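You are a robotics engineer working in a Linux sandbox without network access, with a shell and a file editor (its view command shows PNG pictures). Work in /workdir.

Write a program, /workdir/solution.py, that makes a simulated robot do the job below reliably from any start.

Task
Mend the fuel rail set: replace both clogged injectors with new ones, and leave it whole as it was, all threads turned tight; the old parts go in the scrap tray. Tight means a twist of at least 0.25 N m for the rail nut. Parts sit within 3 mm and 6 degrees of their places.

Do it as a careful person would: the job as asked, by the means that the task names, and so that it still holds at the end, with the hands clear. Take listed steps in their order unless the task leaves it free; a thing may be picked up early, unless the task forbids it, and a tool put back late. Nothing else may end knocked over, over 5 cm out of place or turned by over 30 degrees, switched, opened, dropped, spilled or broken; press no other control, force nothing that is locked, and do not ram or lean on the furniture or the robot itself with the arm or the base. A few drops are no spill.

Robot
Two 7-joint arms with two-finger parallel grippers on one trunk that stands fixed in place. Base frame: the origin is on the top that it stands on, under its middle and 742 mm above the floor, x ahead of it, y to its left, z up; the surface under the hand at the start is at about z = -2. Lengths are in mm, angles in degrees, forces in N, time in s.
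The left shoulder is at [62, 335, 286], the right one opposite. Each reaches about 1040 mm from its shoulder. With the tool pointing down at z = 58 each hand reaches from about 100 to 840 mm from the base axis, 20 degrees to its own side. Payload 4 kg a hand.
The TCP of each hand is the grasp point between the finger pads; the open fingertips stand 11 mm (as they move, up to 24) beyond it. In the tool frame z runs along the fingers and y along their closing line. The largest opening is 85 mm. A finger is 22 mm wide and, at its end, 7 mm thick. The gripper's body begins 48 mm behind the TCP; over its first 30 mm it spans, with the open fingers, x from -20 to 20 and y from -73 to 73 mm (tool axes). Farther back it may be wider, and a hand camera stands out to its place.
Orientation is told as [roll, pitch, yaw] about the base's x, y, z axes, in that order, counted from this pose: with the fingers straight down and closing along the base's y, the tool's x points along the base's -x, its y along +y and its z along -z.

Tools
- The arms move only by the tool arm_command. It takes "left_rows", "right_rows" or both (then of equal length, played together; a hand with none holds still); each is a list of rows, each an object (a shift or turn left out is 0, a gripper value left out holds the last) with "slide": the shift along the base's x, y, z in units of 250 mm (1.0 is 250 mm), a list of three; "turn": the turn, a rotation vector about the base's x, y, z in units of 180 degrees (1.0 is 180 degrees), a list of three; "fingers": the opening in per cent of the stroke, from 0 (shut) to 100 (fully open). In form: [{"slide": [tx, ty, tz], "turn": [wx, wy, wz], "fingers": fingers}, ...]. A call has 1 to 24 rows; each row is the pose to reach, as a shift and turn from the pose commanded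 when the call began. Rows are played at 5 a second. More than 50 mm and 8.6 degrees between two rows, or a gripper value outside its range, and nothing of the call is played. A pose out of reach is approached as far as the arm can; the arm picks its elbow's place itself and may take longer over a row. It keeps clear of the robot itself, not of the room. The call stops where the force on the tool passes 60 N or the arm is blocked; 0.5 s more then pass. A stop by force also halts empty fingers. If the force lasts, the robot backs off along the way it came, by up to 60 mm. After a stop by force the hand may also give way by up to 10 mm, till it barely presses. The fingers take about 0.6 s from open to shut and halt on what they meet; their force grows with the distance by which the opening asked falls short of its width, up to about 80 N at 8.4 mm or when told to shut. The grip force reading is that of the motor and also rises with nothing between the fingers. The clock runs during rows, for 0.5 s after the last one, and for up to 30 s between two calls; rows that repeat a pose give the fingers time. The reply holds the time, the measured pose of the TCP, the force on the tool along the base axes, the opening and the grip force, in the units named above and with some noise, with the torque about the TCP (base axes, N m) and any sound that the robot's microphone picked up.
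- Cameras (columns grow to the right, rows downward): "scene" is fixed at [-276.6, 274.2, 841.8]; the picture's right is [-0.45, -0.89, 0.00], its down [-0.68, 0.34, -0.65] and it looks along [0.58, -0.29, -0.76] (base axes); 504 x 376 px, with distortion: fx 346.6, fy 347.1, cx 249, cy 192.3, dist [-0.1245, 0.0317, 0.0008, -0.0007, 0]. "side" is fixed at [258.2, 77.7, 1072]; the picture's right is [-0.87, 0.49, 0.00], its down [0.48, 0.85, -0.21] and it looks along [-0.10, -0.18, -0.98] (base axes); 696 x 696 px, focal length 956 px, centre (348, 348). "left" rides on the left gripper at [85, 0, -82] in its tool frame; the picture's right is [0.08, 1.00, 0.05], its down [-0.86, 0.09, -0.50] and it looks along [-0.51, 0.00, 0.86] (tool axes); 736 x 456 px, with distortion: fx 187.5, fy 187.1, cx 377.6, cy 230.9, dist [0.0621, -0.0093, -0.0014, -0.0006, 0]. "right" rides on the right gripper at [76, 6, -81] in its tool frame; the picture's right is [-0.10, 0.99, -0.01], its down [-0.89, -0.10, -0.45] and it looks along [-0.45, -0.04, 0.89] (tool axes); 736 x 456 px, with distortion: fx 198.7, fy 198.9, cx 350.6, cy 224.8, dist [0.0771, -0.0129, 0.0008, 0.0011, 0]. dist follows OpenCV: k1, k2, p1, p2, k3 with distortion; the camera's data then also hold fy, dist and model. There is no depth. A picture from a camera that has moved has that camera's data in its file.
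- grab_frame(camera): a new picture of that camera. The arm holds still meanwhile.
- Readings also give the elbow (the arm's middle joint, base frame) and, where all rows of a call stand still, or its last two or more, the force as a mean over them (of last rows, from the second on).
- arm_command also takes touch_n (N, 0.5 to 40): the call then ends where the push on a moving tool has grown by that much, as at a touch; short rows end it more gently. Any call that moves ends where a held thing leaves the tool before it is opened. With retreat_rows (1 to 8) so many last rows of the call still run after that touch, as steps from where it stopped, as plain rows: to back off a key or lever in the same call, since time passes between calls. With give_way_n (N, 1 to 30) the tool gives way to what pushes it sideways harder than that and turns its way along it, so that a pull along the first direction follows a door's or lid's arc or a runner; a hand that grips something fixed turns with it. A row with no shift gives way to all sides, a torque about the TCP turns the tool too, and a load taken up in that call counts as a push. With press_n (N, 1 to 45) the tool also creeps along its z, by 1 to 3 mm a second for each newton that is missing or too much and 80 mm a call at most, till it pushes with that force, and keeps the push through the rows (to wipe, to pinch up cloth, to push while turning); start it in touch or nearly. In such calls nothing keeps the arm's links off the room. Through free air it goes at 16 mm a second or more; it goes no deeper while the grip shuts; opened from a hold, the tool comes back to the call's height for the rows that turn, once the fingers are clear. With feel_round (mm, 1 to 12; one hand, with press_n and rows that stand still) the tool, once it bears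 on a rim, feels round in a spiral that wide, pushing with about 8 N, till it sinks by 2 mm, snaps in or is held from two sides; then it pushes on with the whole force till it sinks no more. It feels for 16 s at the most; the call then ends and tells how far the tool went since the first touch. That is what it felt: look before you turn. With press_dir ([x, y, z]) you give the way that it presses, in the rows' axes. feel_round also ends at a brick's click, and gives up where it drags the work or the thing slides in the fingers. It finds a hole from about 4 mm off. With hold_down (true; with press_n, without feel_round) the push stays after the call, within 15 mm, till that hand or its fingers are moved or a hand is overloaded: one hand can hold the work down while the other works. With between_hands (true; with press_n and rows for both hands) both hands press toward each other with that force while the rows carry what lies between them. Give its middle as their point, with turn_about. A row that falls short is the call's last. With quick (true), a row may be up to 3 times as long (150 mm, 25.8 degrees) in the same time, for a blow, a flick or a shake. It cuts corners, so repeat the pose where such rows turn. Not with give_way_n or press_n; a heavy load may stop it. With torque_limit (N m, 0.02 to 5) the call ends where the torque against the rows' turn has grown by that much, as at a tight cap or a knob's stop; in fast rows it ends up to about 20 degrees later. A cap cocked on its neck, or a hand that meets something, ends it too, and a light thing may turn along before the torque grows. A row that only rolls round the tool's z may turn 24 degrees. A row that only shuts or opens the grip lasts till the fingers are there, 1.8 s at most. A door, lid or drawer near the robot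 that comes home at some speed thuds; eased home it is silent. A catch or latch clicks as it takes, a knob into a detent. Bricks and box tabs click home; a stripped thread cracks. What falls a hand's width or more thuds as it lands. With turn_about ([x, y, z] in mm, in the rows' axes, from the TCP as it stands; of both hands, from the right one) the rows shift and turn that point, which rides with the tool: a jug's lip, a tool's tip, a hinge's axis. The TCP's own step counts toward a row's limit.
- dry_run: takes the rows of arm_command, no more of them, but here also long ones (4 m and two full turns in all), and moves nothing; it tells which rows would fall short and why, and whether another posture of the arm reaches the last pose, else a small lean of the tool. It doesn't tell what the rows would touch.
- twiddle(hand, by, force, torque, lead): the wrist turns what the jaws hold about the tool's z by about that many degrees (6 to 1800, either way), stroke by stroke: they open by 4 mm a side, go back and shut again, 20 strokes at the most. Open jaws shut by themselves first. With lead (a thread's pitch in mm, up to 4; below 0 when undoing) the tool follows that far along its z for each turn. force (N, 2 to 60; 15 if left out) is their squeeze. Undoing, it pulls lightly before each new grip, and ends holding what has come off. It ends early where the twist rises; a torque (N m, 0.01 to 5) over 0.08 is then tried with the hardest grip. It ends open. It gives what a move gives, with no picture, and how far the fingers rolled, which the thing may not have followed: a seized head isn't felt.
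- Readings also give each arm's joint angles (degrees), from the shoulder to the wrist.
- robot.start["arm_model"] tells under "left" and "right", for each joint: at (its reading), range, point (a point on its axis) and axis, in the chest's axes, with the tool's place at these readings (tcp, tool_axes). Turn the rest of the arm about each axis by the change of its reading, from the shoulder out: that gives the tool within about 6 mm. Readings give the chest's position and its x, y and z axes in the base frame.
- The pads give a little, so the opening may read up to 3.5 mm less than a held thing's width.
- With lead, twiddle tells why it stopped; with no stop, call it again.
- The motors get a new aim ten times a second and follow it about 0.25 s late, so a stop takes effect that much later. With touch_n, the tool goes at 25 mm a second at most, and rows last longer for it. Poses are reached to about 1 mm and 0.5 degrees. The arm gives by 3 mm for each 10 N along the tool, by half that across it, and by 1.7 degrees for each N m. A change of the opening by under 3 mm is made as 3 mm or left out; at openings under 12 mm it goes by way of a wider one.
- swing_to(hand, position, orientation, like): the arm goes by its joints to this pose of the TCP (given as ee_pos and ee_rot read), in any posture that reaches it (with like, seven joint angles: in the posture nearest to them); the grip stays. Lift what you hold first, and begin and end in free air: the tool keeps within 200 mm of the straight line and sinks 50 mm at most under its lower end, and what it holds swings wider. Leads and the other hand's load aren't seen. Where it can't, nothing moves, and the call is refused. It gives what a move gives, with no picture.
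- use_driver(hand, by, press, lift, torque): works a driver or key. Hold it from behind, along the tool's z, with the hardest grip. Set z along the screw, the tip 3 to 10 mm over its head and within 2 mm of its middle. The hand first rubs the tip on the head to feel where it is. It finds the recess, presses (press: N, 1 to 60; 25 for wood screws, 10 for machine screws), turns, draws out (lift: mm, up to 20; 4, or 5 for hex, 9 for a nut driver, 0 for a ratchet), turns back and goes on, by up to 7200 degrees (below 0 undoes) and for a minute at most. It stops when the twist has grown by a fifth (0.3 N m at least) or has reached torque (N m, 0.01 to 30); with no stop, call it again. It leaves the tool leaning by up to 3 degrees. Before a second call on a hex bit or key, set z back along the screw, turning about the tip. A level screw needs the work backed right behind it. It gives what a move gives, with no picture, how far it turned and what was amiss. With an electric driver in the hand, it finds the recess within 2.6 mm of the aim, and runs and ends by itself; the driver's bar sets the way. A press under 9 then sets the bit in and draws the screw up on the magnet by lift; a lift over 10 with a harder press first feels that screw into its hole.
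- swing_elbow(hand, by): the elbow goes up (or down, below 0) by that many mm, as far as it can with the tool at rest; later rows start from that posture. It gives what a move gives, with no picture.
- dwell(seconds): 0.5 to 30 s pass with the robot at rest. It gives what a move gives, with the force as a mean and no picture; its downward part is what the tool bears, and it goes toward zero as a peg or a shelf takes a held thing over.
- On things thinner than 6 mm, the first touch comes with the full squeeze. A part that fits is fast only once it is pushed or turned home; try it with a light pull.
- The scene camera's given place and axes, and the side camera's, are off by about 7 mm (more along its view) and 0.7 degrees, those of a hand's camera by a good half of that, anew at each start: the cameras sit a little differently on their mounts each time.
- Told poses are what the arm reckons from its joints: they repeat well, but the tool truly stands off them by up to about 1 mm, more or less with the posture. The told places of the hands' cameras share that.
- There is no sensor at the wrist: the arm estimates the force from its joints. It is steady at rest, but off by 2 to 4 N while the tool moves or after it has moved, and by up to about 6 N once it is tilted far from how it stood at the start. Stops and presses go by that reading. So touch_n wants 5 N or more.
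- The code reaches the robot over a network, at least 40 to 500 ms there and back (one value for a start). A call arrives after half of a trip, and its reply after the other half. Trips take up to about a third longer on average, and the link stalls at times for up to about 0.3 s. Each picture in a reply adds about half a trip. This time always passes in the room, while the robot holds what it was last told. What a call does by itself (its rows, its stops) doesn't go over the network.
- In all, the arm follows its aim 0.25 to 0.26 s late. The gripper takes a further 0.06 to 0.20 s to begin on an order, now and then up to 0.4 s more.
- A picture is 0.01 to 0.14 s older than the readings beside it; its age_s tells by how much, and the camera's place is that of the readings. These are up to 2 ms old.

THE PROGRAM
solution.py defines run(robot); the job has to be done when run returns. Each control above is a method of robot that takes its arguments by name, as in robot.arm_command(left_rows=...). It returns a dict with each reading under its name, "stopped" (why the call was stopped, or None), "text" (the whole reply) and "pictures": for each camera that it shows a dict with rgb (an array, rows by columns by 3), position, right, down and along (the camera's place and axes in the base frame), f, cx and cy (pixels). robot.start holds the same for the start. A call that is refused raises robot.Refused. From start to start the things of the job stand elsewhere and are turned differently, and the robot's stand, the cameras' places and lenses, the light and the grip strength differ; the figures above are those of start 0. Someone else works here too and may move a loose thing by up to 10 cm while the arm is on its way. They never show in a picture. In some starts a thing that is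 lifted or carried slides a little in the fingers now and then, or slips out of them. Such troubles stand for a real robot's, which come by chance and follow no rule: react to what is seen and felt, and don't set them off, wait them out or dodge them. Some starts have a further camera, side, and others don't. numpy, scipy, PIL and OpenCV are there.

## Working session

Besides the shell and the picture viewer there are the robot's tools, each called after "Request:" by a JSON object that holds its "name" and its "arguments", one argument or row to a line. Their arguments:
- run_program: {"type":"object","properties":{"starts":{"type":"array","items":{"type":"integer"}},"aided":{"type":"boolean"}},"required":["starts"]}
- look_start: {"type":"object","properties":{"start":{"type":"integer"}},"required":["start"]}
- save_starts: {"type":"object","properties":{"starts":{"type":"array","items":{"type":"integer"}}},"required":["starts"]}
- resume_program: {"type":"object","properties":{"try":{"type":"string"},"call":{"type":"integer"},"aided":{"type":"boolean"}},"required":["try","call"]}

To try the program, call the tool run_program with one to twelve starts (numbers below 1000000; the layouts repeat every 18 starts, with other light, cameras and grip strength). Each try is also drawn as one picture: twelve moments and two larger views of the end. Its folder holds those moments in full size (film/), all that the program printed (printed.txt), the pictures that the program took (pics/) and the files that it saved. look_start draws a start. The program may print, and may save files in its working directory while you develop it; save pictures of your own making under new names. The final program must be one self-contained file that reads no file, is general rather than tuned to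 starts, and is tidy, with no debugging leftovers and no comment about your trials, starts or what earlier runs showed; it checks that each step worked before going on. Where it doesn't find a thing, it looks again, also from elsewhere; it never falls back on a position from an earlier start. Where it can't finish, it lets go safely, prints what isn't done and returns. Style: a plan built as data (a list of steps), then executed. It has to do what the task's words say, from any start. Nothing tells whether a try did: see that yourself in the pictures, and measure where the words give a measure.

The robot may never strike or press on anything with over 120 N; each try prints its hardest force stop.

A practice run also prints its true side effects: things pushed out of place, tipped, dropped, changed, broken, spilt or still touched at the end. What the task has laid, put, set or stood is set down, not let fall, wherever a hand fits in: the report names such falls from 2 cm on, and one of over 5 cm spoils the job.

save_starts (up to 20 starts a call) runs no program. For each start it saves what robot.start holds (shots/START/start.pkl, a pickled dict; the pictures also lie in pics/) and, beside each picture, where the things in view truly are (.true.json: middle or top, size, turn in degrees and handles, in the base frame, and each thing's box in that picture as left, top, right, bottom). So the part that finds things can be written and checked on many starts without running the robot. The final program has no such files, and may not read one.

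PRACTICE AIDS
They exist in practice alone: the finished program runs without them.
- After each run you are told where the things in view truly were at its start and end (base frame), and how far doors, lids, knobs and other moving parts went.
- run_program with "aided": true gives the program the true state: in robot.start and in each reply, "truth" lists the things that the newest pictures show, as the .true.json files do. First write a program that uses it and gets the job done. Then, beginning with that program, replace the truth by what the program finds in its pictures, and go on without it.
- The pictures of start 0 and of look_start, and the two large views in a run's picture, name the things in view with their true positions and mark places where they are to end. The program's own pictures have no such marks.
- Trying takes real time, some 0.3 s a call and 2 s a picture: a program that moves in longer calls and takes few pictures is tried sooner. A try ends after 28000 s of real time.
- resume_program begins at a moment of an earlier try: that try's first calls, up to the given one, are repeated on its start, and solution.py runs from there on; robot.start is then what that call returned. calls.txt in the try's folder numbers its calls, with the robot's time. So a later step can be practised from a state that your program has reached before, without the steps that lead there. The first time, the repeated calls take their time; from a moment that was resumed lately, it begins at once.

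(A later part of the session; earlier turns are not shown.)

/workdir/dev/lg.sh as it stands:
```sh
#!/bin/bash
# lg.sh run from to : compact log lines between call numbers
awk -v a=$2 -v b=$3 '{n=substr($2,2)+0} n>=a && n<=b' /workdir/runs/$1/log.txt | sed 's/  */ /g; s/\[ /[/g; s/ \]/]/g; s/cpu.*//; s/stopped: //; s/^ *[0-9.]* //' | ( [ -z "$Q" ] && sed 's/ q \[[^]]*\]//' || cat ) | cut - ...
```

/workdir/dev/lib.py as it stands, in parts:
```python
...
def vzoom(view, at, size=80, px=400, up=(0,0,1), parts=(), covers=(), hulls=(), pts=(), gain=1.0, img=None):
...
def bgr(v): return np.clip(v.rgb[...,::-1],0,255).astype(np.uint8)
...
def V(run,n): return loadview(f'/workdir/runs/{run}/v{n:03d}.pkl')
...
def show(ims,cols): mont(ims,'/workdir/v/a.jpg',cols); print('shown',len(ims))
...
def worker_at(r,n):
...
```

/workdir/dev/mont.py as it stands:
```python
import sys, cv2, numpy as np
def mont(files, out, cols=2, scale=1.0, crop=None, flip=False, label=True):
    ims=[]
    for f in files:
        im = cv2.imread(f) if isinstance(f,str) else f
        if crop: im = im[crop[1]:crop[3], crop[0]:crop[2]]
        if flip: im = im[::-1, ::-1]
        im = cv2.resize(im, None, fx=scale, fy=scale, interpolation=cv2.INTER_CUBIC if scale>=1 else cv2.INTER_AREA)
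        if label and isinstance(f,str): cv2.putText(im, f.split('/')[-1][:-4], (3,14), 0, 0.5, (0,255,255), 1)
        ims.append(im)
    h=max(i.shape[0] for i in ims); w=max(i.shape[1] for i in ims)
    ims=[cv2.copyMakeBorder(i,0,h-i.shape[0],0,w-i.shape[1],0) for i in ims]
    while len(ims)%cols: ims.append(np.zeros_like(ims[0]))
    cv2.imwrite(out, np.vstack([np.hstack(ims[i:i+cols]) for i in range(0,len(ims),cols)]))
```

Request:
{"name": "run_program", "arguments": {
  "starts": [57,59,60,62,64,65,66,67,68,69,70,71],
  "aided": true
}}

```text
start 57: the program ran to its end; ended at 1811 s after 901 calls; force stops 0; side effects: inj was dropped, not set down; inj rail was dropped, not set down; inj nut was dropped, not set down; picture: runs/047_start57/film.png
truly, at the start (base frame, mm): fuel rail middle [279.0, 81.0, 125.0], turned -81.0 degrees; port injector middle [199.0, 425.0, 4.0], turned 126.0 degrees; port injector middle [267.0, 118.0, 77.0], turned -81.0 degrees; port injector middle [184.0, 56.0, 6.0], turned -36.0 degrees; port injector middle [293.0, -34.0, 77.0], turned -81.0 degrees; rail nut middle [251.0, 247.0, 143.0], turned -81.0 degrees; rail nut middle [307.0, -86.0, 143.0], turned -81.0 degrees; clogged injector middle [280.0, 42.0, 77.0], turned -81.0 degrees; clogged injector middle [255.0, 194.0, 77.0], turned -81.0 degrees; scrap tray inside top [326.0, -189.0, -1.0], turned 98.0 degrees; scrap tray middle [326.0, -189.0, 14.0], turned -82.0 degrees; leaflet middle [515.0, 225.0, 129.0], turned -82.0 degrees
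truly, at the end (base frame, mm): fuel rail middle [280.0, 81.0, 125.0], turned -80.0 degrees; port injector middle [255.0, 194.0, 77.0], turned -79.0 degrees; port injector middle [267.0, 118.0, 77.0], turned -81.0 degrees; port injector middle [280.0, 42.0, 77.0], turned -80.0 degrees; port injector middle [293.0, -34.0, 77.0], turned -81.0 degrees; rail nut middle [251.0, 247.0, 143.0], turned 169.0 degrees; rail nut middle [307.0, -86.0, 143.0], turned -176.0 degrees; clogged injector middle [328.0, -196.0, 9.0], turned 158.0 degrees; clogged injector middle [283.0, -181.0, 9.0], turned 153.0 degrees; scrap tray inside top [321.0, -185.0, -1.0], turned 98.0 degrees
Trouble in the step 'scrap the second clogged injector': the injector slipped out of the left hand.
Trouble in the step 'fit the second new injector': the injector slipped out of the left hand.
Trouble in the step 'put the rail back': the rail slipped out of the left hand.
Trouble in the step 'screw the first rail nut on tight': the nut slipped out of the left hand.
A rail nut has taken a twist of 0.64 N m.
Trouble in the step 'screw the second rail nut on tight': the nut slipped out of the right hand.
A rail nut has taken a twist of 0.56 N m.
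The fuel rail set is mended.

start 59: the program ran to its end; ended at 1928 s after 864 calls; force stops 0; side effects: none; picture: runs/047_start59/film.png
truly, at the start (base frame, mm): fuel rail middle [284.0, 93.0, 110.0], turned -90.0 degrees; port injector middle [199.0, 6.0, 5.0], turned -137.0 degrees; port injector middle [279.0, 127.0, 68.0], turned -90.0 degrees; port injector middle [280.0, 60.0, 68.0], turned -90.0 degrees; port injector middle [199.0, 400.0, 5.0], turned 60.0 degrees; rail nut middle [284.0, 240.0, 125.0], turned -90.0 degrees; rail nut middle [284.0, -53.0, 127.0], turned -80.0 degrees; clogged injector middle [279.0, 194.0, 68.0], turned -90.0 degrees; clogged injector middle [280.0, -7.0, 68.0], turned -90.0 degrees; scrap tray inside top [292.0, -177.0, 1.0], turned 100.0 degrees; scrap tray middle [292.0, -177.0, 15.0], turned -80.0 degrees; leaflet middle [568.0, 124.0, 124.0], turned -100.0 degrees
truly, at the end (base frame, mm): fuel rail middle [284.0, 93.0, 110.0], turned -90.0 degrees; port injector middle [280.0, -7.0, 68.0], turned -89.0 degrees; port injector middle [279.0, 127.0, 68.0], turned -90.0 degrees; port injector middle [280.0, 60.0, 68.0], turned -90.0 degrees; port injector middle [279.0, 194.0, 68.0], turned -93.0 degrees; rail nut middle [284.0, 240.0, 125.0], turned -80.0 degrees; rail nut middle [284.0, -53.0, 125.0], turned -83.0 degrees; clogged injector middle [275.0, -136.0, 9.0], turned -75.0 degrees; clogged injector middle [301.0, -206.0, 11.0], turned -66.0 degrees; scrap tray inside top [287.0, -181.0, 1.0], turned 101.0 degrees
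Trouble in the step 'take off the first rail nut': the nut slipped out of the left hand.
Trouble in the step 'scrap the first clogged injector': the injector slipped out of the left hand.
Trouble in the step 'scrap the first clogged injector': the injector slipped out of the right hand.
A clogged injector has fallen into the tray, where no hand fits round it.
Trouble in the step 'scrap the second clogged injector': the injector slipped out of the left hand.
Trouble in the step 'fit the first new injector': the injector slipped out of the right hand.
Trouble in the step 'put the rail back': the rail slipped out of the left hand.
Trouble in the step 'screw the first rail nut on tight': the nut slipped out of the left hand.
A rail nut has taken a twist of 0.57 N m.
A rail nut has taken a twist of 0.41 N m.
The fuel rail set is mended.

start 60: the program ran to its end; ended at 1882 s after 942 calls; force stops 0; side effects: none; picture: runs/047_start60/film.png
truly, at the start (base frame, mm): fuel rail middle [274.0, 70.0, 116.0], turned -83.0 degrees; port injector middle [88.0, 174.0, 3.0], turned -41.0 degrees; port injector middle [167.0, 49.0, 2.0], turned -43.0 degrees; port injector middle [274.0, 33.0, 70.0], turned -83.0 degrees; port injector middle [283.0, -39.0, 70.0], turned -83.0 degrees; rail nut middle [255.0, 228.0, 133.0], turned 71.0 degrees; rail nut middle [294.0, -88.0, 135.0], turned 139.0 degrees; clogged injector middle [265.0, 105.0, 70.0], turned -83.0 degrees; clogged injector middle [256.0, 177.0, 70.0], turned -83.0 degrees; scrap tray inside top [319.0, -214.0, -3.0], turned 89.0 degrees; leaflet middle [545.0, 180.0, 129.0], turned -83.0 degrees; scrap tray middle [319.0, -214.0, 11.0], turned -91.0 degrees
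truly, at the end (base frame, mm): fuel rail middle [274.0, 69.0, 116.0], turned -83.0 degrees; port injector middle [265.0, 105.0, 70.0], turned -84.0 degrees; port injector middle [256.0, 177.0, 70.0], turned -83.0 degrees; port injector middle [274.0, 33.0, 70.0], turned -83.0 degrees; port injector middle [283.0, -39.0, 70.0], turned -83.0 degrees; rail nut middle [255.0, 228.0, 133.0], turned 39.0 degrees; rail nut middle [294.0, -88.0, 133.0], turned 141.0 degrees; clogged injector middle [305.0, -243.0, 6.0], turned 74.0 degrees; clogged injector middle [337.0, -167.0, 6.0], turned -115.0 degrees; scrap tray inside top [321.0, -213.0, -3.0], turned 86.0 degrees
Trouble in the step 'take off the second rail nut': the nut slipped out of the right hand.
Trouble in the step 'scrap the second clogged injector': the injector slipped out of the left hand.
Trouble in the step 'fit the second new injector': the injector slipped out of the left hand.
Trouble in the step 'put the rail back': the rail slipped out of the left hand.
A rail nut has taken a twist of 0.50 N m.
Trouble in the step 'screw the second rail nut on tight': the nut slipped out of the right hand.
A rail nut has taken a twist of 0.48 N m.
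The fuel rail set is mended.

start 62: the program ran to its end; ended at 2073 s after 893 calls; force stops 0; side effects: none; picture: runs/047_start62/film.png
truly, at the start (base frame, mm): fuel rail middle [306.0, -95.0, 109.0], turned -90.0 degrees; port injector middle [301.0, 6.0, 66.0], turned -90.0 degrees; port injector middle [301.0, -61.0, 66.0], turned -90.0 degrees; port injector middle [282.0, 106.0, 3.0], turned 132.0 degrees; port injector middle [312.0, 272.0, 3.0], turned -71.0 degrees; rail nut middle [305.0, 52.0, 126.0], turned -16.0 degrees; rail nut middle [307.0, -242.0, 124.0], turned -90.0 degrees; clogged injector middle [301.0, -129.0, 66.0], turned -90.0 degrees; clogged injector middle [302.0, -196.0, 66.0], turned -90.0 degrees; scrap tray inside top [294.0, -371.0, -2.0], turned 88.0 degrees; scrap tray middle [294.0, -371.0, 11.0], turned -92.0 degrees; leaflet middle [577.0, -152.0, 137.0], turned -88.0 degrees
truly, at the end (base frame, mm): fuel rail middle [306.0, -95.0, 108.0], turned -90.0 degrees; port injector middle [301.0, 6.0, 66.0], turned -90.0 degrees; port injector middle [301.0, -61.0, 66.0], turned -90.0 degrees; port injector middle [302.0, -196.0, 66.0], turned -89.0 degrees; port injector middle [301.0, -128.0, 66.0], turned -91.0 degrees; rail nut middle [305.0, 52.0, 124.0], turned -89.0 degrees; rail nut middle [307.0, -242.0, 124.0], turned 71.0 degrees; clogged injector middle [295.0, -353.0, 7.0], turned 46.0 degrees; clogged injector middle [263.0, -364.0, 7.0], turned -4.0 degrees; scrap tray inside top [295.0, -373.0, -2.0], turned 88.0 degrees; scrap tray middle [295.0, -373.0, 11.0], turned -92.0 degrees
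Trouble in the step 'take off the second rail nut': the nut slipped out of the right hand.
Trouble in the step 'scrap the second clogged injector': the injector slipped out of the right hand.
Trouble in the step 'fit the first new injector': the injector slipped out of the right hand.
A rail nut has taken a twist of 0.39 N m.
A rail nut has taken a twist of 0.35 N m.
The fuel rail set is mended.

start 64: the program ran to its end; ended at 1943 s after 972 calls; force stops 0; side effects: none; picture: runs/047_start64/film.png
truly, at the start (base frame, mm): fuel rail middle [273.0, -94.0, 113.0], turned -101.0 degrees; port injector middle [287.0, 6.0, 71.0], turned -101.0 degrees; port injector middle [274.0, -60.0, 71.0], turned -101.0 degrees; port injector middle [140.0, -6.0, 8.0], turned -70.0 degrees; port injector middle [420.0, 133.0, 8.0], turned -180.0 degrees; rail nut middle [300.0, 50.0, 129.0], turned -101.0 degrees; rail nut middle [245.0, -238.0, 129.0], turned -101.0 degrees; clogged injector middle [262.0, -126.0, 71.0], turned -101.0 degrees; clogged injector middle [249.0, -191.0, 71.0], turned -101.0 degrees; scrap tray inside top [194.0, -382.0, 4.0], turned 83.0 degrees; leaflet middle [577.0, -71.0, 142.0], turned -100.0 degrees; scrap tray middle [194.0, -382.0, 18.0], turned -97.0 degrees
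truly, at the end (base frame, mm): fuel rail middle [273.0, -93.0, 113.0], turned -101.0 degrees; port injector middle [287.0, 6.0, 71.0], turned -101.0 degrees; port injector middle [274.0, -60.0, 71.0], turned -101.0 degrees; port injector middle [262.0, -126.0, 71.0], turned -101.0 degrees; port injector middle [249.0, -191.0, 71.0], turned -101.0 degrees; rail nut middle [300.0, 50.0, 129.0], turned -5.0 degrees; rail nut middle [245.0, -238.0, 129.0], turned 57.0 degrees; clogged injector middle [148.0, -393.0, 13.0], turned 10.0 degrees; clogged injector middle [213.0, -380.0, 13.0], turned 50.0 degrees; scrap tray inside top [194.0, -382.0, 4.0], turned 83.0 degrees; scrap tray middle [194.0, -382.0, 18.0], turned -97.0 degrees
Trouble in the step 'take off the first rail nut': the nut slipped out of the left hand.
Trouble in the step 'take off the second rail nut': the nut slipped out of the right hand.
Trouble in the step 'fit the first new injector': the injector slipped out of the right hand.
Trouble in the step 'fit the first new injector': the injector does not go into its place.
Trouble in the step 'put the rail back': the rail slipped out of the right hand.
A rail nut has taken a twist of 0.43 N m.
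A rail nut has taken a twist of 0.53 N m.
The fuel rail set is mended.

start 65: the program ran to its end; ended at 1369 s after 683 calls; force stops 0; side effects: none; picture: runs/047_start65/film.png
truly, at the start (base frame, mm): fuel rail middle [282.0, -42.0, 121.0], turned -89.0 degrees; port injector middle [124.0, 214.0, 3.0], turned -110.0 degrees; port injector middle [277.0, -4.0, 73.0], turned -89.0 degrees; port injector middle [277.0, -81.0, 73.0], turned -89.0 degrees; port injector middle [417.0, 124.0, 1.0], turned 55.0 degrees; rail nut middle [280.0, 125.0, 139.0], turned -89.0 degrees; rail nut middle [284.0, -210.0, 139.0], turned 84.0 degrees; clogged injector middle [276.0, 72.0, 73.0], turned -89.0 degrees; clogged injector middle [278.0, -157.0, 73.0], turned -89.0 degrees; scrap tray inside top [154.0, -76.0, -4.0], turned -180.0 degrees; leaflet middle [573.0, -48.0, 114.0], turned -87.0 degrees
truly, at the end (base frame, mm): fuel rail middle [282.0, -42.0, 121.0], turned -89.0 degrees; port injector middle [124.0, 214.0, 3.0], turned -110.0 degrees; port injector middle [277.0, -4.0, 73.0], turned -89.0 degrees; port injector middle [277.0, -81.0, 73.0], turned -89.0 degrees; port injector middle [417.0, 124.0, 1.0], turned 55.0 degrees; rail nut middle [471.0, 274.0, -1.0], turned 91.0 degrees; rail nut middle [55.0, -391.0, 5.0], turned 144.0 degrees; clogged injector middle [276.0, 72.0, 73.0], turned -89.0 degrees; clogged injector middle [278.0, -157.0, 73.0], turned -89.0 degrees; scrap tray inside top [154.0, -76.0, -4.0], turned -180.0 degrees
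Trouble in the step 'take off the second rail nut': the nut slipped out of the right hand.
Trouble in the step 'take off the second rail nut': the nut is nowhere to be seen.
Trouble in the step 'take off the second rail nut': the nut is nowhere to be seen.
Trouble in the step 'take off the second rail nut': the nut is nowhere to be seen.
Trouble in the step 'take off the second rail nut': there is no pose with room enough.
Trouble in the step 'take off the second rail nut': there is no pose with room enough.
Trouble in the step 'take off the second rail nut': the nut is nowhere to be seen.
Trouble in the step 'take off the second rail nut': the nut is nowhere to be seen.
Not done: take off the second rail nut; take off the rail; scrap the first clogged injector; scrap the second clogged injector; fit the first new injector; fit the second new injector; put the rail back; screw the first rail nut on tight; screw the second rail nut on tight.

start 66: the program ran to its end; ended at 4022 s after 1681 calls; force stops 0; side effects: inj old was dropped, not set down; clogged injector was let fall 10 cm into its place; picture: runs/047_start66/film.png
truly, at the start (base frame, mm): fuel rail middle [284.0, 51.0, 110.0], turned -97.0 degrees; port injector middle [293.0, 153.0, 68.0], turned -97.0 degrees; port injector middle [225.0, 383.0, 4.0], turned 68.0 degrees; port injector middle [275.0, 18.0, 68.0], turned -97.0 degrees; port injector middle [156.0, 96.0, 5.0], turned 35.0 degrees; rail nut middle [303.0, 199.0, 126.0], turned -97.0 degrees; rail nut middle [265.0, -97.0, 126.0], turned -97.0 degrees; clogged injector middle [284.0, 86.0, 68.0], turned -97.0 degrees; clogged injector middle [266.0, -49.0, 68.0], turned -97.0 degrees; scrap tray inside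 top [238.0, -247.0, -1.0], turned 96.0 degrees; leaflet middle [580.0, 136.0, 133.0], turned -91.0 degrees; scrap tray middle [238.0, -247.0, 13.0], turned -84.0 degrees
truly, at the end (base frame, mm): fuel rail middle [284.0, 52.0, 110.0], turned -97.0 degrees; port injector middle [293.0, 153.0, 68.0], turned -97.0 degrees; port injector middle [284.0, 86.0, 68.0], turned -99.0 degrees; port injector middle [275.0, 18.0, 68.0], turned -97.0 degrees; port injector middle [266.0, -49.0, 68.0], turned -99.0 degrees; rail nut middle [303.0, 199.0, 126.0], turned -50.0 degrees; rail nut middle [265.0, -97.0, 126.0], turned -134.0 degrees; clogged injector middle [234.0, -224.0, 8.0], turned -106.0 degrees; clogged injector middle [217.0, -290.0, 8.0], turned -78.0 degrees; scrap tray inside top [234.0, -250.0, -1.0], turned 100.0 degrees
Trouble in the step 'take off the first rail nut': the nut slipped out of the left hand.
Trouble in the step 'take off the first rail nut': the nut slipped out of the left hand.
Trouble in the step 'take off the second rail nut': the nut slipped out of the right hand.
Trouble in the step 'scrap the second clogged injector': the injector slipped out of the right hand.
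Trouble in the step 'scrap the second clogged injector': the injector slipped out of the right hand.
Trouble in the step 'scrap the second clogged injector': the injector is nowhere to be seen.
Trouble in the step 'fit the first new injector': the injector slipped out of the right hand.
Trouble in the step 'fit the first new injector': the injector slipped out of the right hand.
Trouble in the step 'fit the first new injector': the injector slipped out of the right hand.
Trouble in the step 'screw the first rail nut on tight': the nut slipped out of the left hand.
Trouble in the step 'screw the first rail nut on tight': the nut is nowhere to be seen.
Trouble in the step 'screw the first rail nut on tight': the nut is nowhere to be seen.
Trouble in the step 'screw the first rail nut on tight': the nut slipped out of the left hand.
A rail nut has taken a twist of 0.56 N m.
Trouble in the step 'screw the second rail nut on tight': the nut slipped out of the right hand.
A rail nut has taken a twist of 0.79 N m.
The fuel rail set is mended.

start 67: the program ran to its end; ended at 1891 s after 989 calls; force stops 0; side effects: none; picture: runs/047_start67/film.png
truly, at the start (base frame, mm): fuel rail middle [272.0, 64.0, 115.0], turned -93.0 degrees; port injector middle [272.0, 169.0, 71.0], turned -93.0 degrees; port injector middle [323.0, 132.0, 28.0], turned 129.0 degrees; port injector middle [265.0, 30.0, 71.0], turned -93.0 degrees; port injector middle [364.0, 239.0, 6.0], turned 141.0 degrees; rail nut middle [280.0, 217.0, 133.0], turned -170.0 degrees; rail nut middle [264.0, -88.0, 131.0], turned -93.0 degrees; clogged injector middle [269.0, 99.0, 71.0], turned -93.0 degrees; clogged injector middle [262.0, -40.0, 71.0], turned -93.0 degrees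; scrap tray inside top [236.0, -234.0, 1.0], turned 88.0 degrees; leaflet middle [540.0, 55.0, 127.0], turned -102.0 degrees; scrap tray middle [236.0, -234.0, 16.0], turned -92.0 degrees
truly, at the end (base frame, mm): fuel rail middle [272.0, 64.0, 115.0], turned -93.0 degrees; port injector middle [272.0, 169.0, 71.0], turned -93.0 degrees; port injector middle [269.0, 99.0, 71.0], turned -92.0 degrees; port injector middle [265.0, 30.0, 71.0], turned -93.0 degrees; port injector middle [262.0, -40.0, 71.0], turned -92.0 degrees; rail nut middle [280.0, 217.0, 131.0], turned 124.0 degrees; rail nut middle [264.0, -88.0, 131.0], turned 38.0 degrees; clogged injector middle [226.0, -191.0, 10.0], turned 133.0 degrees; clogged injector middle [249.0, -246.0, 10.0], turned 117.0 degrees; scrap tray inside top [236.0, -233.0, 1.0], turned 88.0 degrees
Trouble in the step 'take off the first rail nut': the nut slipped out of the left hand.
Trouble in the step 'take off the second rail nut': the nut slipped out of the right hand.
Trouble in the step 'fit the first new injector': the injector slipped out of the right hand.
Trouble in the step 'fit the first new injector': the fingers met something on their way to the injector.
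Trouble in the step 'fit the first new injector': the fingers met something on their way to the injector.
Trouble in the step 'put the rail back': the rail slipped out of the left hand.
Trouble in the step 'screw the first rail nut on tight': the nut slipped out of the right hand.
A rail nut has taken a twist of 0.60 N m.
A rail nut has taken a twist of 0.65 N m.
The fuel rail set is mended.

start 68: the program ran to its end; ended at 2805 s after 1332 calls; force stops 1, the hardest at 87 N; side effects: none; picture: runs/047_start68/film.png
truly, at the start (base frame, mm): fuel rail middle [251.0, -80.0, 121.0], turned -55.0 degrees; port injector middle [88.0, 238.0, 4.0], turned -151.0 degrees; port injector middle [52.0, 176.0, 4.0], turned 78.0 degrees; port injector middle [269.0, -113.0, 74.0], turned -55.0 degrees; port injector middle [311.0, -174.0, 74.0], turned -55.0 degrees; rail nut middle [158.0, 54.0, 139.0], turned 108.0 degrees; rail nut middle [345.0, -214.0, 138.0], turned -55.0 degrees; clogged injector middle [226.0, -52.0, 74.0], turned -55.0 degrees; clogged injector middle [183.0, 9.0, 74.0], turned -55.0 degrees; scrap tray inside top [372.0, -332.0, -2.0], turned -72.0 degrees; leaflet middle [402.0, 160.0, 127.0], turned -55.0 degrees; scrap tray middle [372.0, -332.0, 11.0], turned 108.0 degrees; leaflet middle [728.0, 274.0, 127.0], turned 119.0 degrees
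truly, at the end (base frame, mm): fuel rail middle [252.0, -80.0, 121.0], turned -55.0 degrees; port injector middle [183.0, 9.0, 74.0], turned -57.0 degrees; port injector middle [226.0, -53.0, 74.0], turned -51.0 degrees; port injector middle [269.0, -113.0, 74.0], turned -55.0 degrees; port injector middle [311.0, -174.0, 74.0], turned -55.0 degrees; rail nut middle [158.0, 54.0, 138.0], turned 9.0 degrees; rail nut middle [345.0, -214.0, 138.0], turned 162.0 degrees; clogged injector middle [390.0, -340.0, 8.0], turned 131.0 degrees; clogged injector middle [382.0, -303.0, 8.0], turned -93.0 degrees; scrap tray inside top [373.0, -335.0, -2.0], turned -71.0 degrees; scrap tray middle [373.0, -335.0, 11.0], turned 109.0 degrees
Trouble in the step 'take off the first rail nut': the nut slipped out of the left hand.
Trouble in the step 'take off the second rail nut': the nut slipped out of the right hand.
Trouble in the step 'take off the second rail nut': the nut slipped out of the left hand.
Trouble in the step 'scrap the first clogged injector': the injector slipped out of the right hand.
Trouble in the step 'scrap the first clogged injector': there is no pose with room enough.
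Trouble in the step 'scrap the first clogged injector': there is no pose with room enough.
Trouble in the step 'scrap the first clogged injector': there is no pose with room enough.
Trouble in the step 'scrap the first clogged injector': there is no pose with room enough.
Trouble in the step 'scrap the first clogged injector': there is no pose with room enough.
Trouble in the step 'scrap the first clogged injector': the injector slipped out of the left hand.
Trouble in the step 'fit the second new injector': the injector slipped out of the right hand.
Trouble in the step 'screw the first rail nut on tight': the nut slipped out of the left hand.
Trouble in the step 'screw the first rail nut on tight': the nut is nowhere to be seen.
Trouble in the step 'screw the first rail nut on tight': the left arm was stopped on its way.
Trouble in the step 'screw the first rail nut on tight': the nut lay too cramped to be gripped.
A rail nut has taken a twist of 0.52 N m.
A rail nut has taken a twist of 0.42 N m.
The fuel rail set is mended.

start 69: the program ran to its end; ended at 1984 s after 956 calls; force stops 0; side effects: inj old was dropped, not set down; clogged injector was let fall 7 cm into its place; picture: runs/047_start69/film.png
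truly, at the start (base frame, mm): fuel rail middle [297.0, -50.0, 124.0], turned -81.0 degrees; port injector middle [275.0, 60.0, 77.0], turned -81.0 degrees; port injector middle [127.0, 87.0, 8.0], turned 174.0 degrees; port injector middle [298.0, -88.0, 77.0], turned -81.0 degrees; port injector middle [242.0, 321.0, 8.0], turned -25.0 degrees; rail nut middle [272.0, 112.0, 141.0], turned 61.0 degrees; rail nut middle [323.0, -212.0, 141.0], turned -81.0 degrees; clogged injector middle [286.0, -14.0, 77.0], turned -81.0 degrees; clogged injector middle [310.0, -162.0, 77.0], turned -81.0 degrees; scrap tray inside top [340.0, -352.0, 0.0], turned 92.0 degrees; leaflet middle [586.0, -44.0, 139.0], turned -90.0 degrees; scrap tray middle [340.0, -352.0, 14.0], turned -88.0 degrees
truly, at the end (base frame, mm): fuel rail middle [298.0, -50.0, 124.0], turned -81.0 degrees; port injector middle [275.0, 60.0, 77.0], turned -81.0 degrees; port injector middle [286.0, -14.0, 77.0], turned -82.0 degrees; port injector middle [298.0, -88.0, 77.0], turned -81.0 degrees; port injector middle [310.0, -162.0, 77.0], turned -82.0 degrees; rail nut middle [272.0, 112.0, 141.0], turned 77.0 degrees; rail nut middle [323.0, -212.0, 141.0], turned 117.0 degrees; clogged injector middle [333.0, -329.0, 10.0], turned 107.0 degrees; clogged injector middle [347.0, -392.0, 10.0], turned 89.0 degrees; scrap tray inside top [347.0, -358.0, 0.0], turned 93.0 degrees; scrap tray middle [347.0, -358.0, 14.0], turned -87.0 degrees
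Trouble in the step 'take off the second rail nut': the nut slipped out of the right hand.
Trouble in the step 'take off the rail': the rail slipped out of the right hand.
Trouble in the step 'scrap the first clogged injector': the injector slipped out of the right hand.
Trouble in the step 'fit the first new injector': the injector is no longer where it was.
Trouble in the step 'screw the first rail nut on tight': the nut slipped out of the left hand.
A rail nut has taken a twist of 0.70 N m.
A rail nut has taken a twist of 0.67 N m.
The fuel rail set is mended.

start 70: the program ran to its end; ended at 1928 s after 941 calls; force stops 0; side effects: inj nut was dropped, not set down; inj was dropped, not set down; inj nut was dropped, not set down; picture: runs/047_start70/film.png
truly, at the start (base frame, mm): fuel rail middle [267.0, 88.0, 126.0], turned -99.0 degrees; port injector middle [138.0, 114.0, 6.0], turned -77.0 degrees; port injector middle [267.0, 126.0, 78.0], turned -99.0 degrees; port injector middle [242.0, 346.0, 9.0], turned -173.0 degrees; port injector middle [243.0, -25.0, 78.0], turned -99.0 degrees; rail nut middle [293.0, 253.0, 144.0], turned -99.0 degrees; rail nut middle [240.0, -78.0, 144.0], turned -99.0 degrees; clogged injector middle [279.0, 202.0, 78.0], turned -99.0 degrees; clogged injector middle [255.0, 51.0, 78.0], turned -99.0 degrees; scrap tray inside top [214.0, -214.0, 1.0], turned 77.0 degrees; leaflet middle [557.0, -7.0, 129.0], turned -95.0 degrees; scrap tray middle [214.0, -214.0, 15.0], turned -103.0 degrees
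truly, at the end (base frame, mm): fuel rail middle [266.0, 87.0, 126.0], turned -99.0 degrees; port injector middle [279.0, 202.0, 78.0], turned -99.0 degrees; port injector middle [267.0, 126.0, 78.0], turned -99.0 degrees; port injector middle [255.0, 51.0, 78.0], turned -100.0 degrees; port injector middle [243.0, -25.0, 78.0], turned -99.0 degrees; rail nut middle [293.0, 253.0, 144.0], turned 0.0 degrees; rail nut middle [240.0, -78.0, 144.0], turned -128.0 degrees; clogged injector middle [203.0, -195.0, 10.0], turned 122.0 degrees; clogged injector middle [237.0, -252.0, 10.0], turned 108.0 degrees; scrap tray inside top [214.0, -214.0, 1.0], turned 78.0 degrees
Trouble in the step 'take off the first rail nut': the nut slipped out of the left hand.
Trouble in the step 'take off the second rail nut': the nut slipped out of the right hand.
Trouble in the step 'fit the second new injector': the injector slipped out of the right hand.
A rail nut has taken a twist of 0.65 N m.
Trouble in the step 'screw the second rail nut on tight': the nut slipped out of the left hand.
A rail nut has taken a twist of 0.56 N m.
The fuel rail set is mended.

start 71: the program ran to its end; ended at 1461 s after 648 calls; force stops 0; side effects: inj old was dropped, not set down; clogged injector was let fall 6 cm into its place; picture: runs/047_start71/film.png
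truly, at the start (base frame, mm): fuel rail middle [206.0, -71.0, 111.0], turned -84.0 degrees; port injector middle [191.0, 30.0, 68.0], turned -84.0 degrees; port injector middle [109.0, -26.0, 4.0], turned 58.0 degrees; port injector middle [205.0, -105.0, 68.0], turned -84.0 degrees; port injector middle [293.0, 143.0, 5.0], turned -9.0 degrees; rail nut middle [190.0, 78.0, 128.0], turned 142.0 degrees; rail nut middle [222.0, -220.0, 129.0], turned -65.0 degrees; clogged injector middle [198.0, -37.0, 68.0], turned -84.0 degrees; clogged injector middle [212.0, -173.0, 68.0], turned -84.0 degrees; scrap tray inside top [244.0, -355.0, -1.0], turned 116.0 degrees; leaflet middle [505.0, 84.0, 130.0], turned -84.0 degrees; leaflet middle [761.0, -8.0, 130.0], turned 88.0 degrees; scrap tray middle [244.0, -355.0, 13.0], turned -64.0 degrees
truly, at the end (base frame, mm): fuel rail middle [445.0, -374.0, 17.0], turned -99.0 degrees; port injector middle [191.0, 30.0, 68.0], turned -84.0 degrees; port injector middle [59.0, 19.0, 5.0], turned -171.0 degrees; port injector middle [205.0, -105.0, 68.0], turned -84.0 degrees; port injector middle [293.0, 143.0, 5.0], turned -9.0 degrees; rail nut middle [321.0, 251.0, 2.0], turned -125.0 degrees; rail nut middle [370.0, -250.0, 2.0], turned -134.0 degrees; clogged injector middle [246.0, -401.0, 8.0], turned 98.0 degrees; clogged injector middle [233.0, -333.0, 8.0], turned -28.0 degrees; scrap tray inside top [243.0, -356.0, -1.0], turned 116.0 degrees; scrap tray middle [243.0, -356.0, 13.0], turned -64.0 degrees
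Trouble in the step 'take off the first rail nut': the nut slipped out of the left hand.
Trouble in the step 'scrap the first clogged injector': the injector slipped out of the left hand.
Trouble in the step 'scrap the second clogged injector': the injector slipped out of the right hand.
Trouble in the step 'fit the first new injector': the injector slipped out of the left hand.
Trouble in the step 'fit the first new injector': there is no pose with room enough.
Trouble in the step 'fit the first new injector': there is no pose with room enough.
Trouble in the step 'fit the first new injector': there is no pose with room enough.
Trouble in the step 'fit the first new injector': there is no pose with room enough.
Trouble in the step 'fit the first new injector': there is no pose with room enough.
Trouble in the step 'fit the first new injector': there is no pose with room enough.
Trouble in the step 'fit the first new injector': there is no pose with room enough.
Not done: fit the first new injector; fit the second new injector; put the rail back; screw the first rail nut on tight; screw the second rail nut on tight.
```

```bash
cd /workdir && cp solution_041.py.bak solution.py; cd dev; Q=1 W=260 ./lg.sh 047_start68 0 9999 | grep -B12 -A3 "stopped on its way" | sed 's/left hand out of reach.*/OOR/'; echo; W=150 ./lg.sh 047_start68 0 9999 | awk '/STEP scrap the first/{f=1} /STEP scrap the second/{f=0} f' | grep "STEP\|PRINT\|SEE\|DROP\|set_gap<close_on\|scrap\|drag" | head -50
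```

```text
#1024 R follow<travel<travel [160. -450.4 216.7] [-0.1 0. 120.1] g 85.0 F [4 -1 0] T -0.08 q [-27 -17 18 138 6 59 -19]
#1025 view 152 right look<look<look_at
#1027 R follow<travel<travel [249. -449.4 196.6] [13.3 -21.5 147.4] g 85.0 F [3 1 2] T -0.12 q [-13 15 9 118 8 70 -12]
#1028 view 153 right look<look<look_at
#1028 SEE nut find match 0.28 [363. -377. 8.7] yaw 0.0 tilt 90.0 | err [77. -102. 1.7] yaw -74.0 tilt 90 
#1030 R follow<travel<travel [370.4 -540.2 381.] [0.2 0.1 119.9] g 85.0 F [3 -1 1] T -0.13 q [-20 8 17 84 -2 88 -23]
#1032 L follow<travel<travel [439.9 449.8 277.5] [-0.1 0.3 -119.9] g 85.0 F [-2 -1 -1] T -0.07 q [-21 14 -4 96 1 70 -44]
#1033 view 154 left look<look<look_at
#1035 L follow<travel<travel [528.1 450.3 196.2] [-12.7 -21.6 -147.7] g 85.0 F [-1 1 0] T 0.04 q [-15 48 -8 59 9 98 -22]
#1036 view 155 left look<look<look_at
#1036 SEE nut find match 0.50 [517. 344. 8.7] yaw 0.0 tilt 90.0 | err [22. 543. 6.7] yaw 37.0 tilt 0 
#1038 L follow<travel<travel [559.2 404.2 172.6] [-6.7 -15.4 -148.3] g 85.0 F [-2 0 0] T -0.27 q [-13 46 -9 65 6 86 -26] stops so far: 1, the hardest at 87 N stopped in row 5 (left hand): the force on the tool passed its limit at 87 N (the readings are from af
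#1038 PRINT Trouble in the step 'screw the first rail nut on tight': the left arm was stopped on its way.
#1039 L set_gap<draw_back<carry_out [558.4 406.9 173.5] [-8. -15.8 -148.] g 85.0 F [-2 0 3] T -0.22 q [-12 47 -8 64 6 88 -27] stops so far: 1, the hardest at 87 N
#1040 L shift<draw_back<carry_out [566.1 408. 200.3] [-8.4 -16.2 -147.9] g 85.0 F [-1 0 -1] T -0.16 q [-12 47 -8 58 6 93 -26] stops so far: 1, the hardest at 87 N
#1040 STEP screw the first rail nut on tight

#386 STEP scrap the first clogged injector
#391 view 47 right look<pull_injector<scrap_injector
#394 R set_gap<close_on<pull_injector [186.9 11.8 123.3] [-0.1 0.4 140.] g 13.6 F [3 0 4] T 0.17
#395 SEE injector fit_in_hand [183.1 8.7 72.2] yaw -60.1 tilt 0.1 | err [0.1 -0.3 -1.8] yaw -55.0 tilt 0 grip [0.3 0. 84.2] chg [-0.5 0. 2.5] [-0. -0.
#397 PRINT Trouble in the step 'scrap the first clogged injector': the injector slipped out of the right hand.
#399 STEP scrap the first clogged injector
#408 SEE injector find match 0.00 [183.7 8. 119.1] yaw -55.1 tilt 0.4 | err [-42.3 60. 45.1] yaw -55.0 tilt 0 
#420 SEE injector find match 0.49 [43.7 -51.1 3.9] yaw 133.1 tilt 90.6 | err [21.7 -0.1 -0.1] yaw 87.0 tilt 90 
#432 SEE injector find match 0.77 [22.4 -51. 5.1] yaw -45.6 tilt 90.9 | err [0.4 0. 1.1] yaw 87.0 tilt 90 
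#442 SEE injector fit match 0.82 [22.5 -51.1 5.5] yaw 97.2 tilt 88.4 | err [0.5 -0.1 1.5] yaw 87.0 tilt 90 
#442 SEE injector fit match 0.90 [22.9 -51.3 6.6] yaw 107.7 tilt 86.8 | err [0.9 -0.3 2.6] yaw 87.0 tilt 90 
#442 PRINT Trouble in the step 'scrap the first clogged injector': there is no pose with room enough.
#444 STEP scrap the first clogged injector
#456 SEE injector find match 0.78 [22.2 -52.1 10.] yaw -95.0 tilt 92.2 | err [0.2 -1.1 6.] yaw 87.0 tilt 90 
#465 SEE injector fit match 0.82 [22. -52.5 9.1] yaw -96.0 tilt 88.3 | err [-0. -1.5 5.1] yaw 87.0 tilt 90 
#465 SEE injector fit match 0.90 [22.3 -52.7 10.2] yaw -97.4 tilt 86.8 | err [0.3 -1.7 6.2] yaw 87.0 tilt 90 
#465 PRINT Trouble in the step 'scrap the first clogged injector': there is no pose with room enough.
#467 STEP scrap the first clogged injector
#476 SEE injector find match 0.84 [21.4 -55.3 8.5] yaw -96.1 tilt 88.9 | err [-0.6 -4.3 4.5] yaw 87.0 tilt 90 
#480 SEE injector fit match 0.87 [21.3 -55.8 8.1] yaw -94.4 tilt 86.5 | err [-0.7 -4.8 4.1] yaw 87.0 tilt 90 
#480 SEE injector fit match 0.93 [21.6 -55.8 10.2] yaw -94.3 tilt 86.4 | err [-0.4 -4.8 6.2] yaw 87.0 tilt 90 
#480 PRINT Trouble in the step 'scrap the first clogged injector': there is no pose with room enough.
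#482 STEP scrap the first clogged injector
#493 SEE injector find match 0.71 [22.5 -50. 5.6] yaw 64.3 tilt 92.4 | err [0.5 1. 1.6] yaw 87.0 tilt 90 
#501 SEE injector fit match 0.79 [22.4 -50.9 4.8] yaw 100.0 tilt 87.7 | err [0.4 0.1 0.8] yaw 87.0 tilt 90 
#501 SEE injector fit match 0.92 [22.9 -51.2 5.9] yaw 102.1 tilt 86.6 | err [0.9 -0.2 1.9] yaw 87.0 tilt 90 
#501 PRINT Trouble in the step 'scrap the first clogged injector': there is no pose with room enough.
#503 STEP scrap the first clogged injector
#516 SEE injector find match 0.77 [22.1 -53.7 11.2] yaw -95.1 tilt 93.2 | err [0.1 -2.7 7.2] yaw 87.0 tilt 90 
#526 SEE injector fit match 0.79 [22.2 -55.2 11.1] yaw -95.0 tilt 87.9 | err [0.2 -4.2 7.1] yaw 87.0 tilt 90 
#526 SEE injector fit match 0.90 [22.5 -55.3 12.2] yaw -95.4 tilt 86.6 | err [0.5 -4.3 8.2] yaw 87.0 tilt 90 
#526 PRINT Trouble in the step 'scrap the first clogged injector': there is no pose with room enough.
#528 STEP scrap the first clogged injector
#541 SEE injector find match 0.79 [21.9 -52.2 2.2] yaw 80.6 tilt 93.1 | err [-0.1 -1.2 -1.8] yaw 87.0 tilt 90 
#551 SEE injector fit match 0.82 [22.5 -52.2 1.6] yaw 86.2 tilt 89.1 | err [0.5 -1.2 -2.4] yaw 87.0 tilt 90 
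#551 SEE injector fit match 0.90 [23.1 -52.4 2.9] yaw 88.2 tilt 87.1 | err [1.1 -1.4 -1.1] yaw 87.0 tilt 90 
#558 L set_gap<close_on<pick_up [63.3 -62.6 24.8] [11.6 37.3 2.6] g 13.3 F [-1 1 -2] T -0.08
#559 PRINT Trouble in the step 'scrap the first clogged injector': the injector slipped out of the left hand.
#561 STEP scrap the first clogged injector
#574 SEE injector find match 0.72 [-24.3 -157.9 3.9] yaw 82.7 tilt 88.7 | err [-1.3 1.1 -0.1] yaw 88.0 tilt 90 
#582 SEE injector find match 0.75 [-23.4 -158.6 4.] yaw 88.8 tilt 90.5 | err [-0.4 0.4 -0.] yaw 88.0 tilt 90 
#586 SEE injector fit match 0.73 [-23.7 -158.9 4.5] yaw 87.9 tilt 90.2 | err [-0.7 0.1 0.5] yaw 88.0 tilt 90 
#586 SEE injector fit match 0.65 [-27.4 -159. 8.3] yaw 108.6 tilt 97.0 | err [-4.4 -0. 4.3] yaw 88.0 tilt 90 
#589 R set_gap<close_on<pick_up [-49.9 -152.6 23.4] [-0.2 -26. -3.2] g 19.9 F [1 0 1] T 0.23
#596 R follow<move<scrap_injector [400.4 -311.7 58.] [-10.7 -10.8 -176.9] g 19.2 F [2 0 1] T 0.14
#597 R shift<feel<scrap_injector [401.6 -311.9 38.9] [-10.7 -11.2 -176.9] g 19.2 F [3 -1 8] T 0.13
#598 R set_gap<let_go<scrap_injector [401.6 -311.9 38.7] [-10.7 -11.2 -176.9] g 31.1 F [2 0 2] T 0.03
#607 SEE injector find match 0.78 [383.6 -301.2 12.] yaw -76.0 tilt 93.4 | err [1.6 -1.2 4.] yaw -94.0 tilt 90 
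```

```bash
cd /workdir/dev; grep -A0 "#1038" ../runs/047_start68/log.txt | head -1 | cut -c150-700; cat > t80.py <<'E'
from lib import *
ims=[]
for r,ns in (('047_start68',(154,155)),):
    w=worker_at(r,ns[0]); b=w.bench
    for n in ns: ims.append(cv2.resize(bgr(V(r,n)),(736,456)))
    for n in (3,4):
        v=V(r,n); im=vzoom(v,(520,300,50),900,736,up=(0,0,1),hulls=[b.leaflet],pts=[(517,344,8)])[140:596]; ims.append(im)
show(ims,2)
E
python3 t80.py; ls ../runs/047_start68/film | head -20
```

```text
o far: 1, the hardest at 87 N stopped in row 5 (left hand): the force on the tool passed its limit at 87 N (the readings are from after the 
shown 4
00_0s.png
01_66s.png
02_125s.png
03_264s.png
04_417s.png
05_647s.png
06_892s.png
07_1099s.png
08_1363s.png
09_1862s.png
10_2293s.png
11_2805s.png
```

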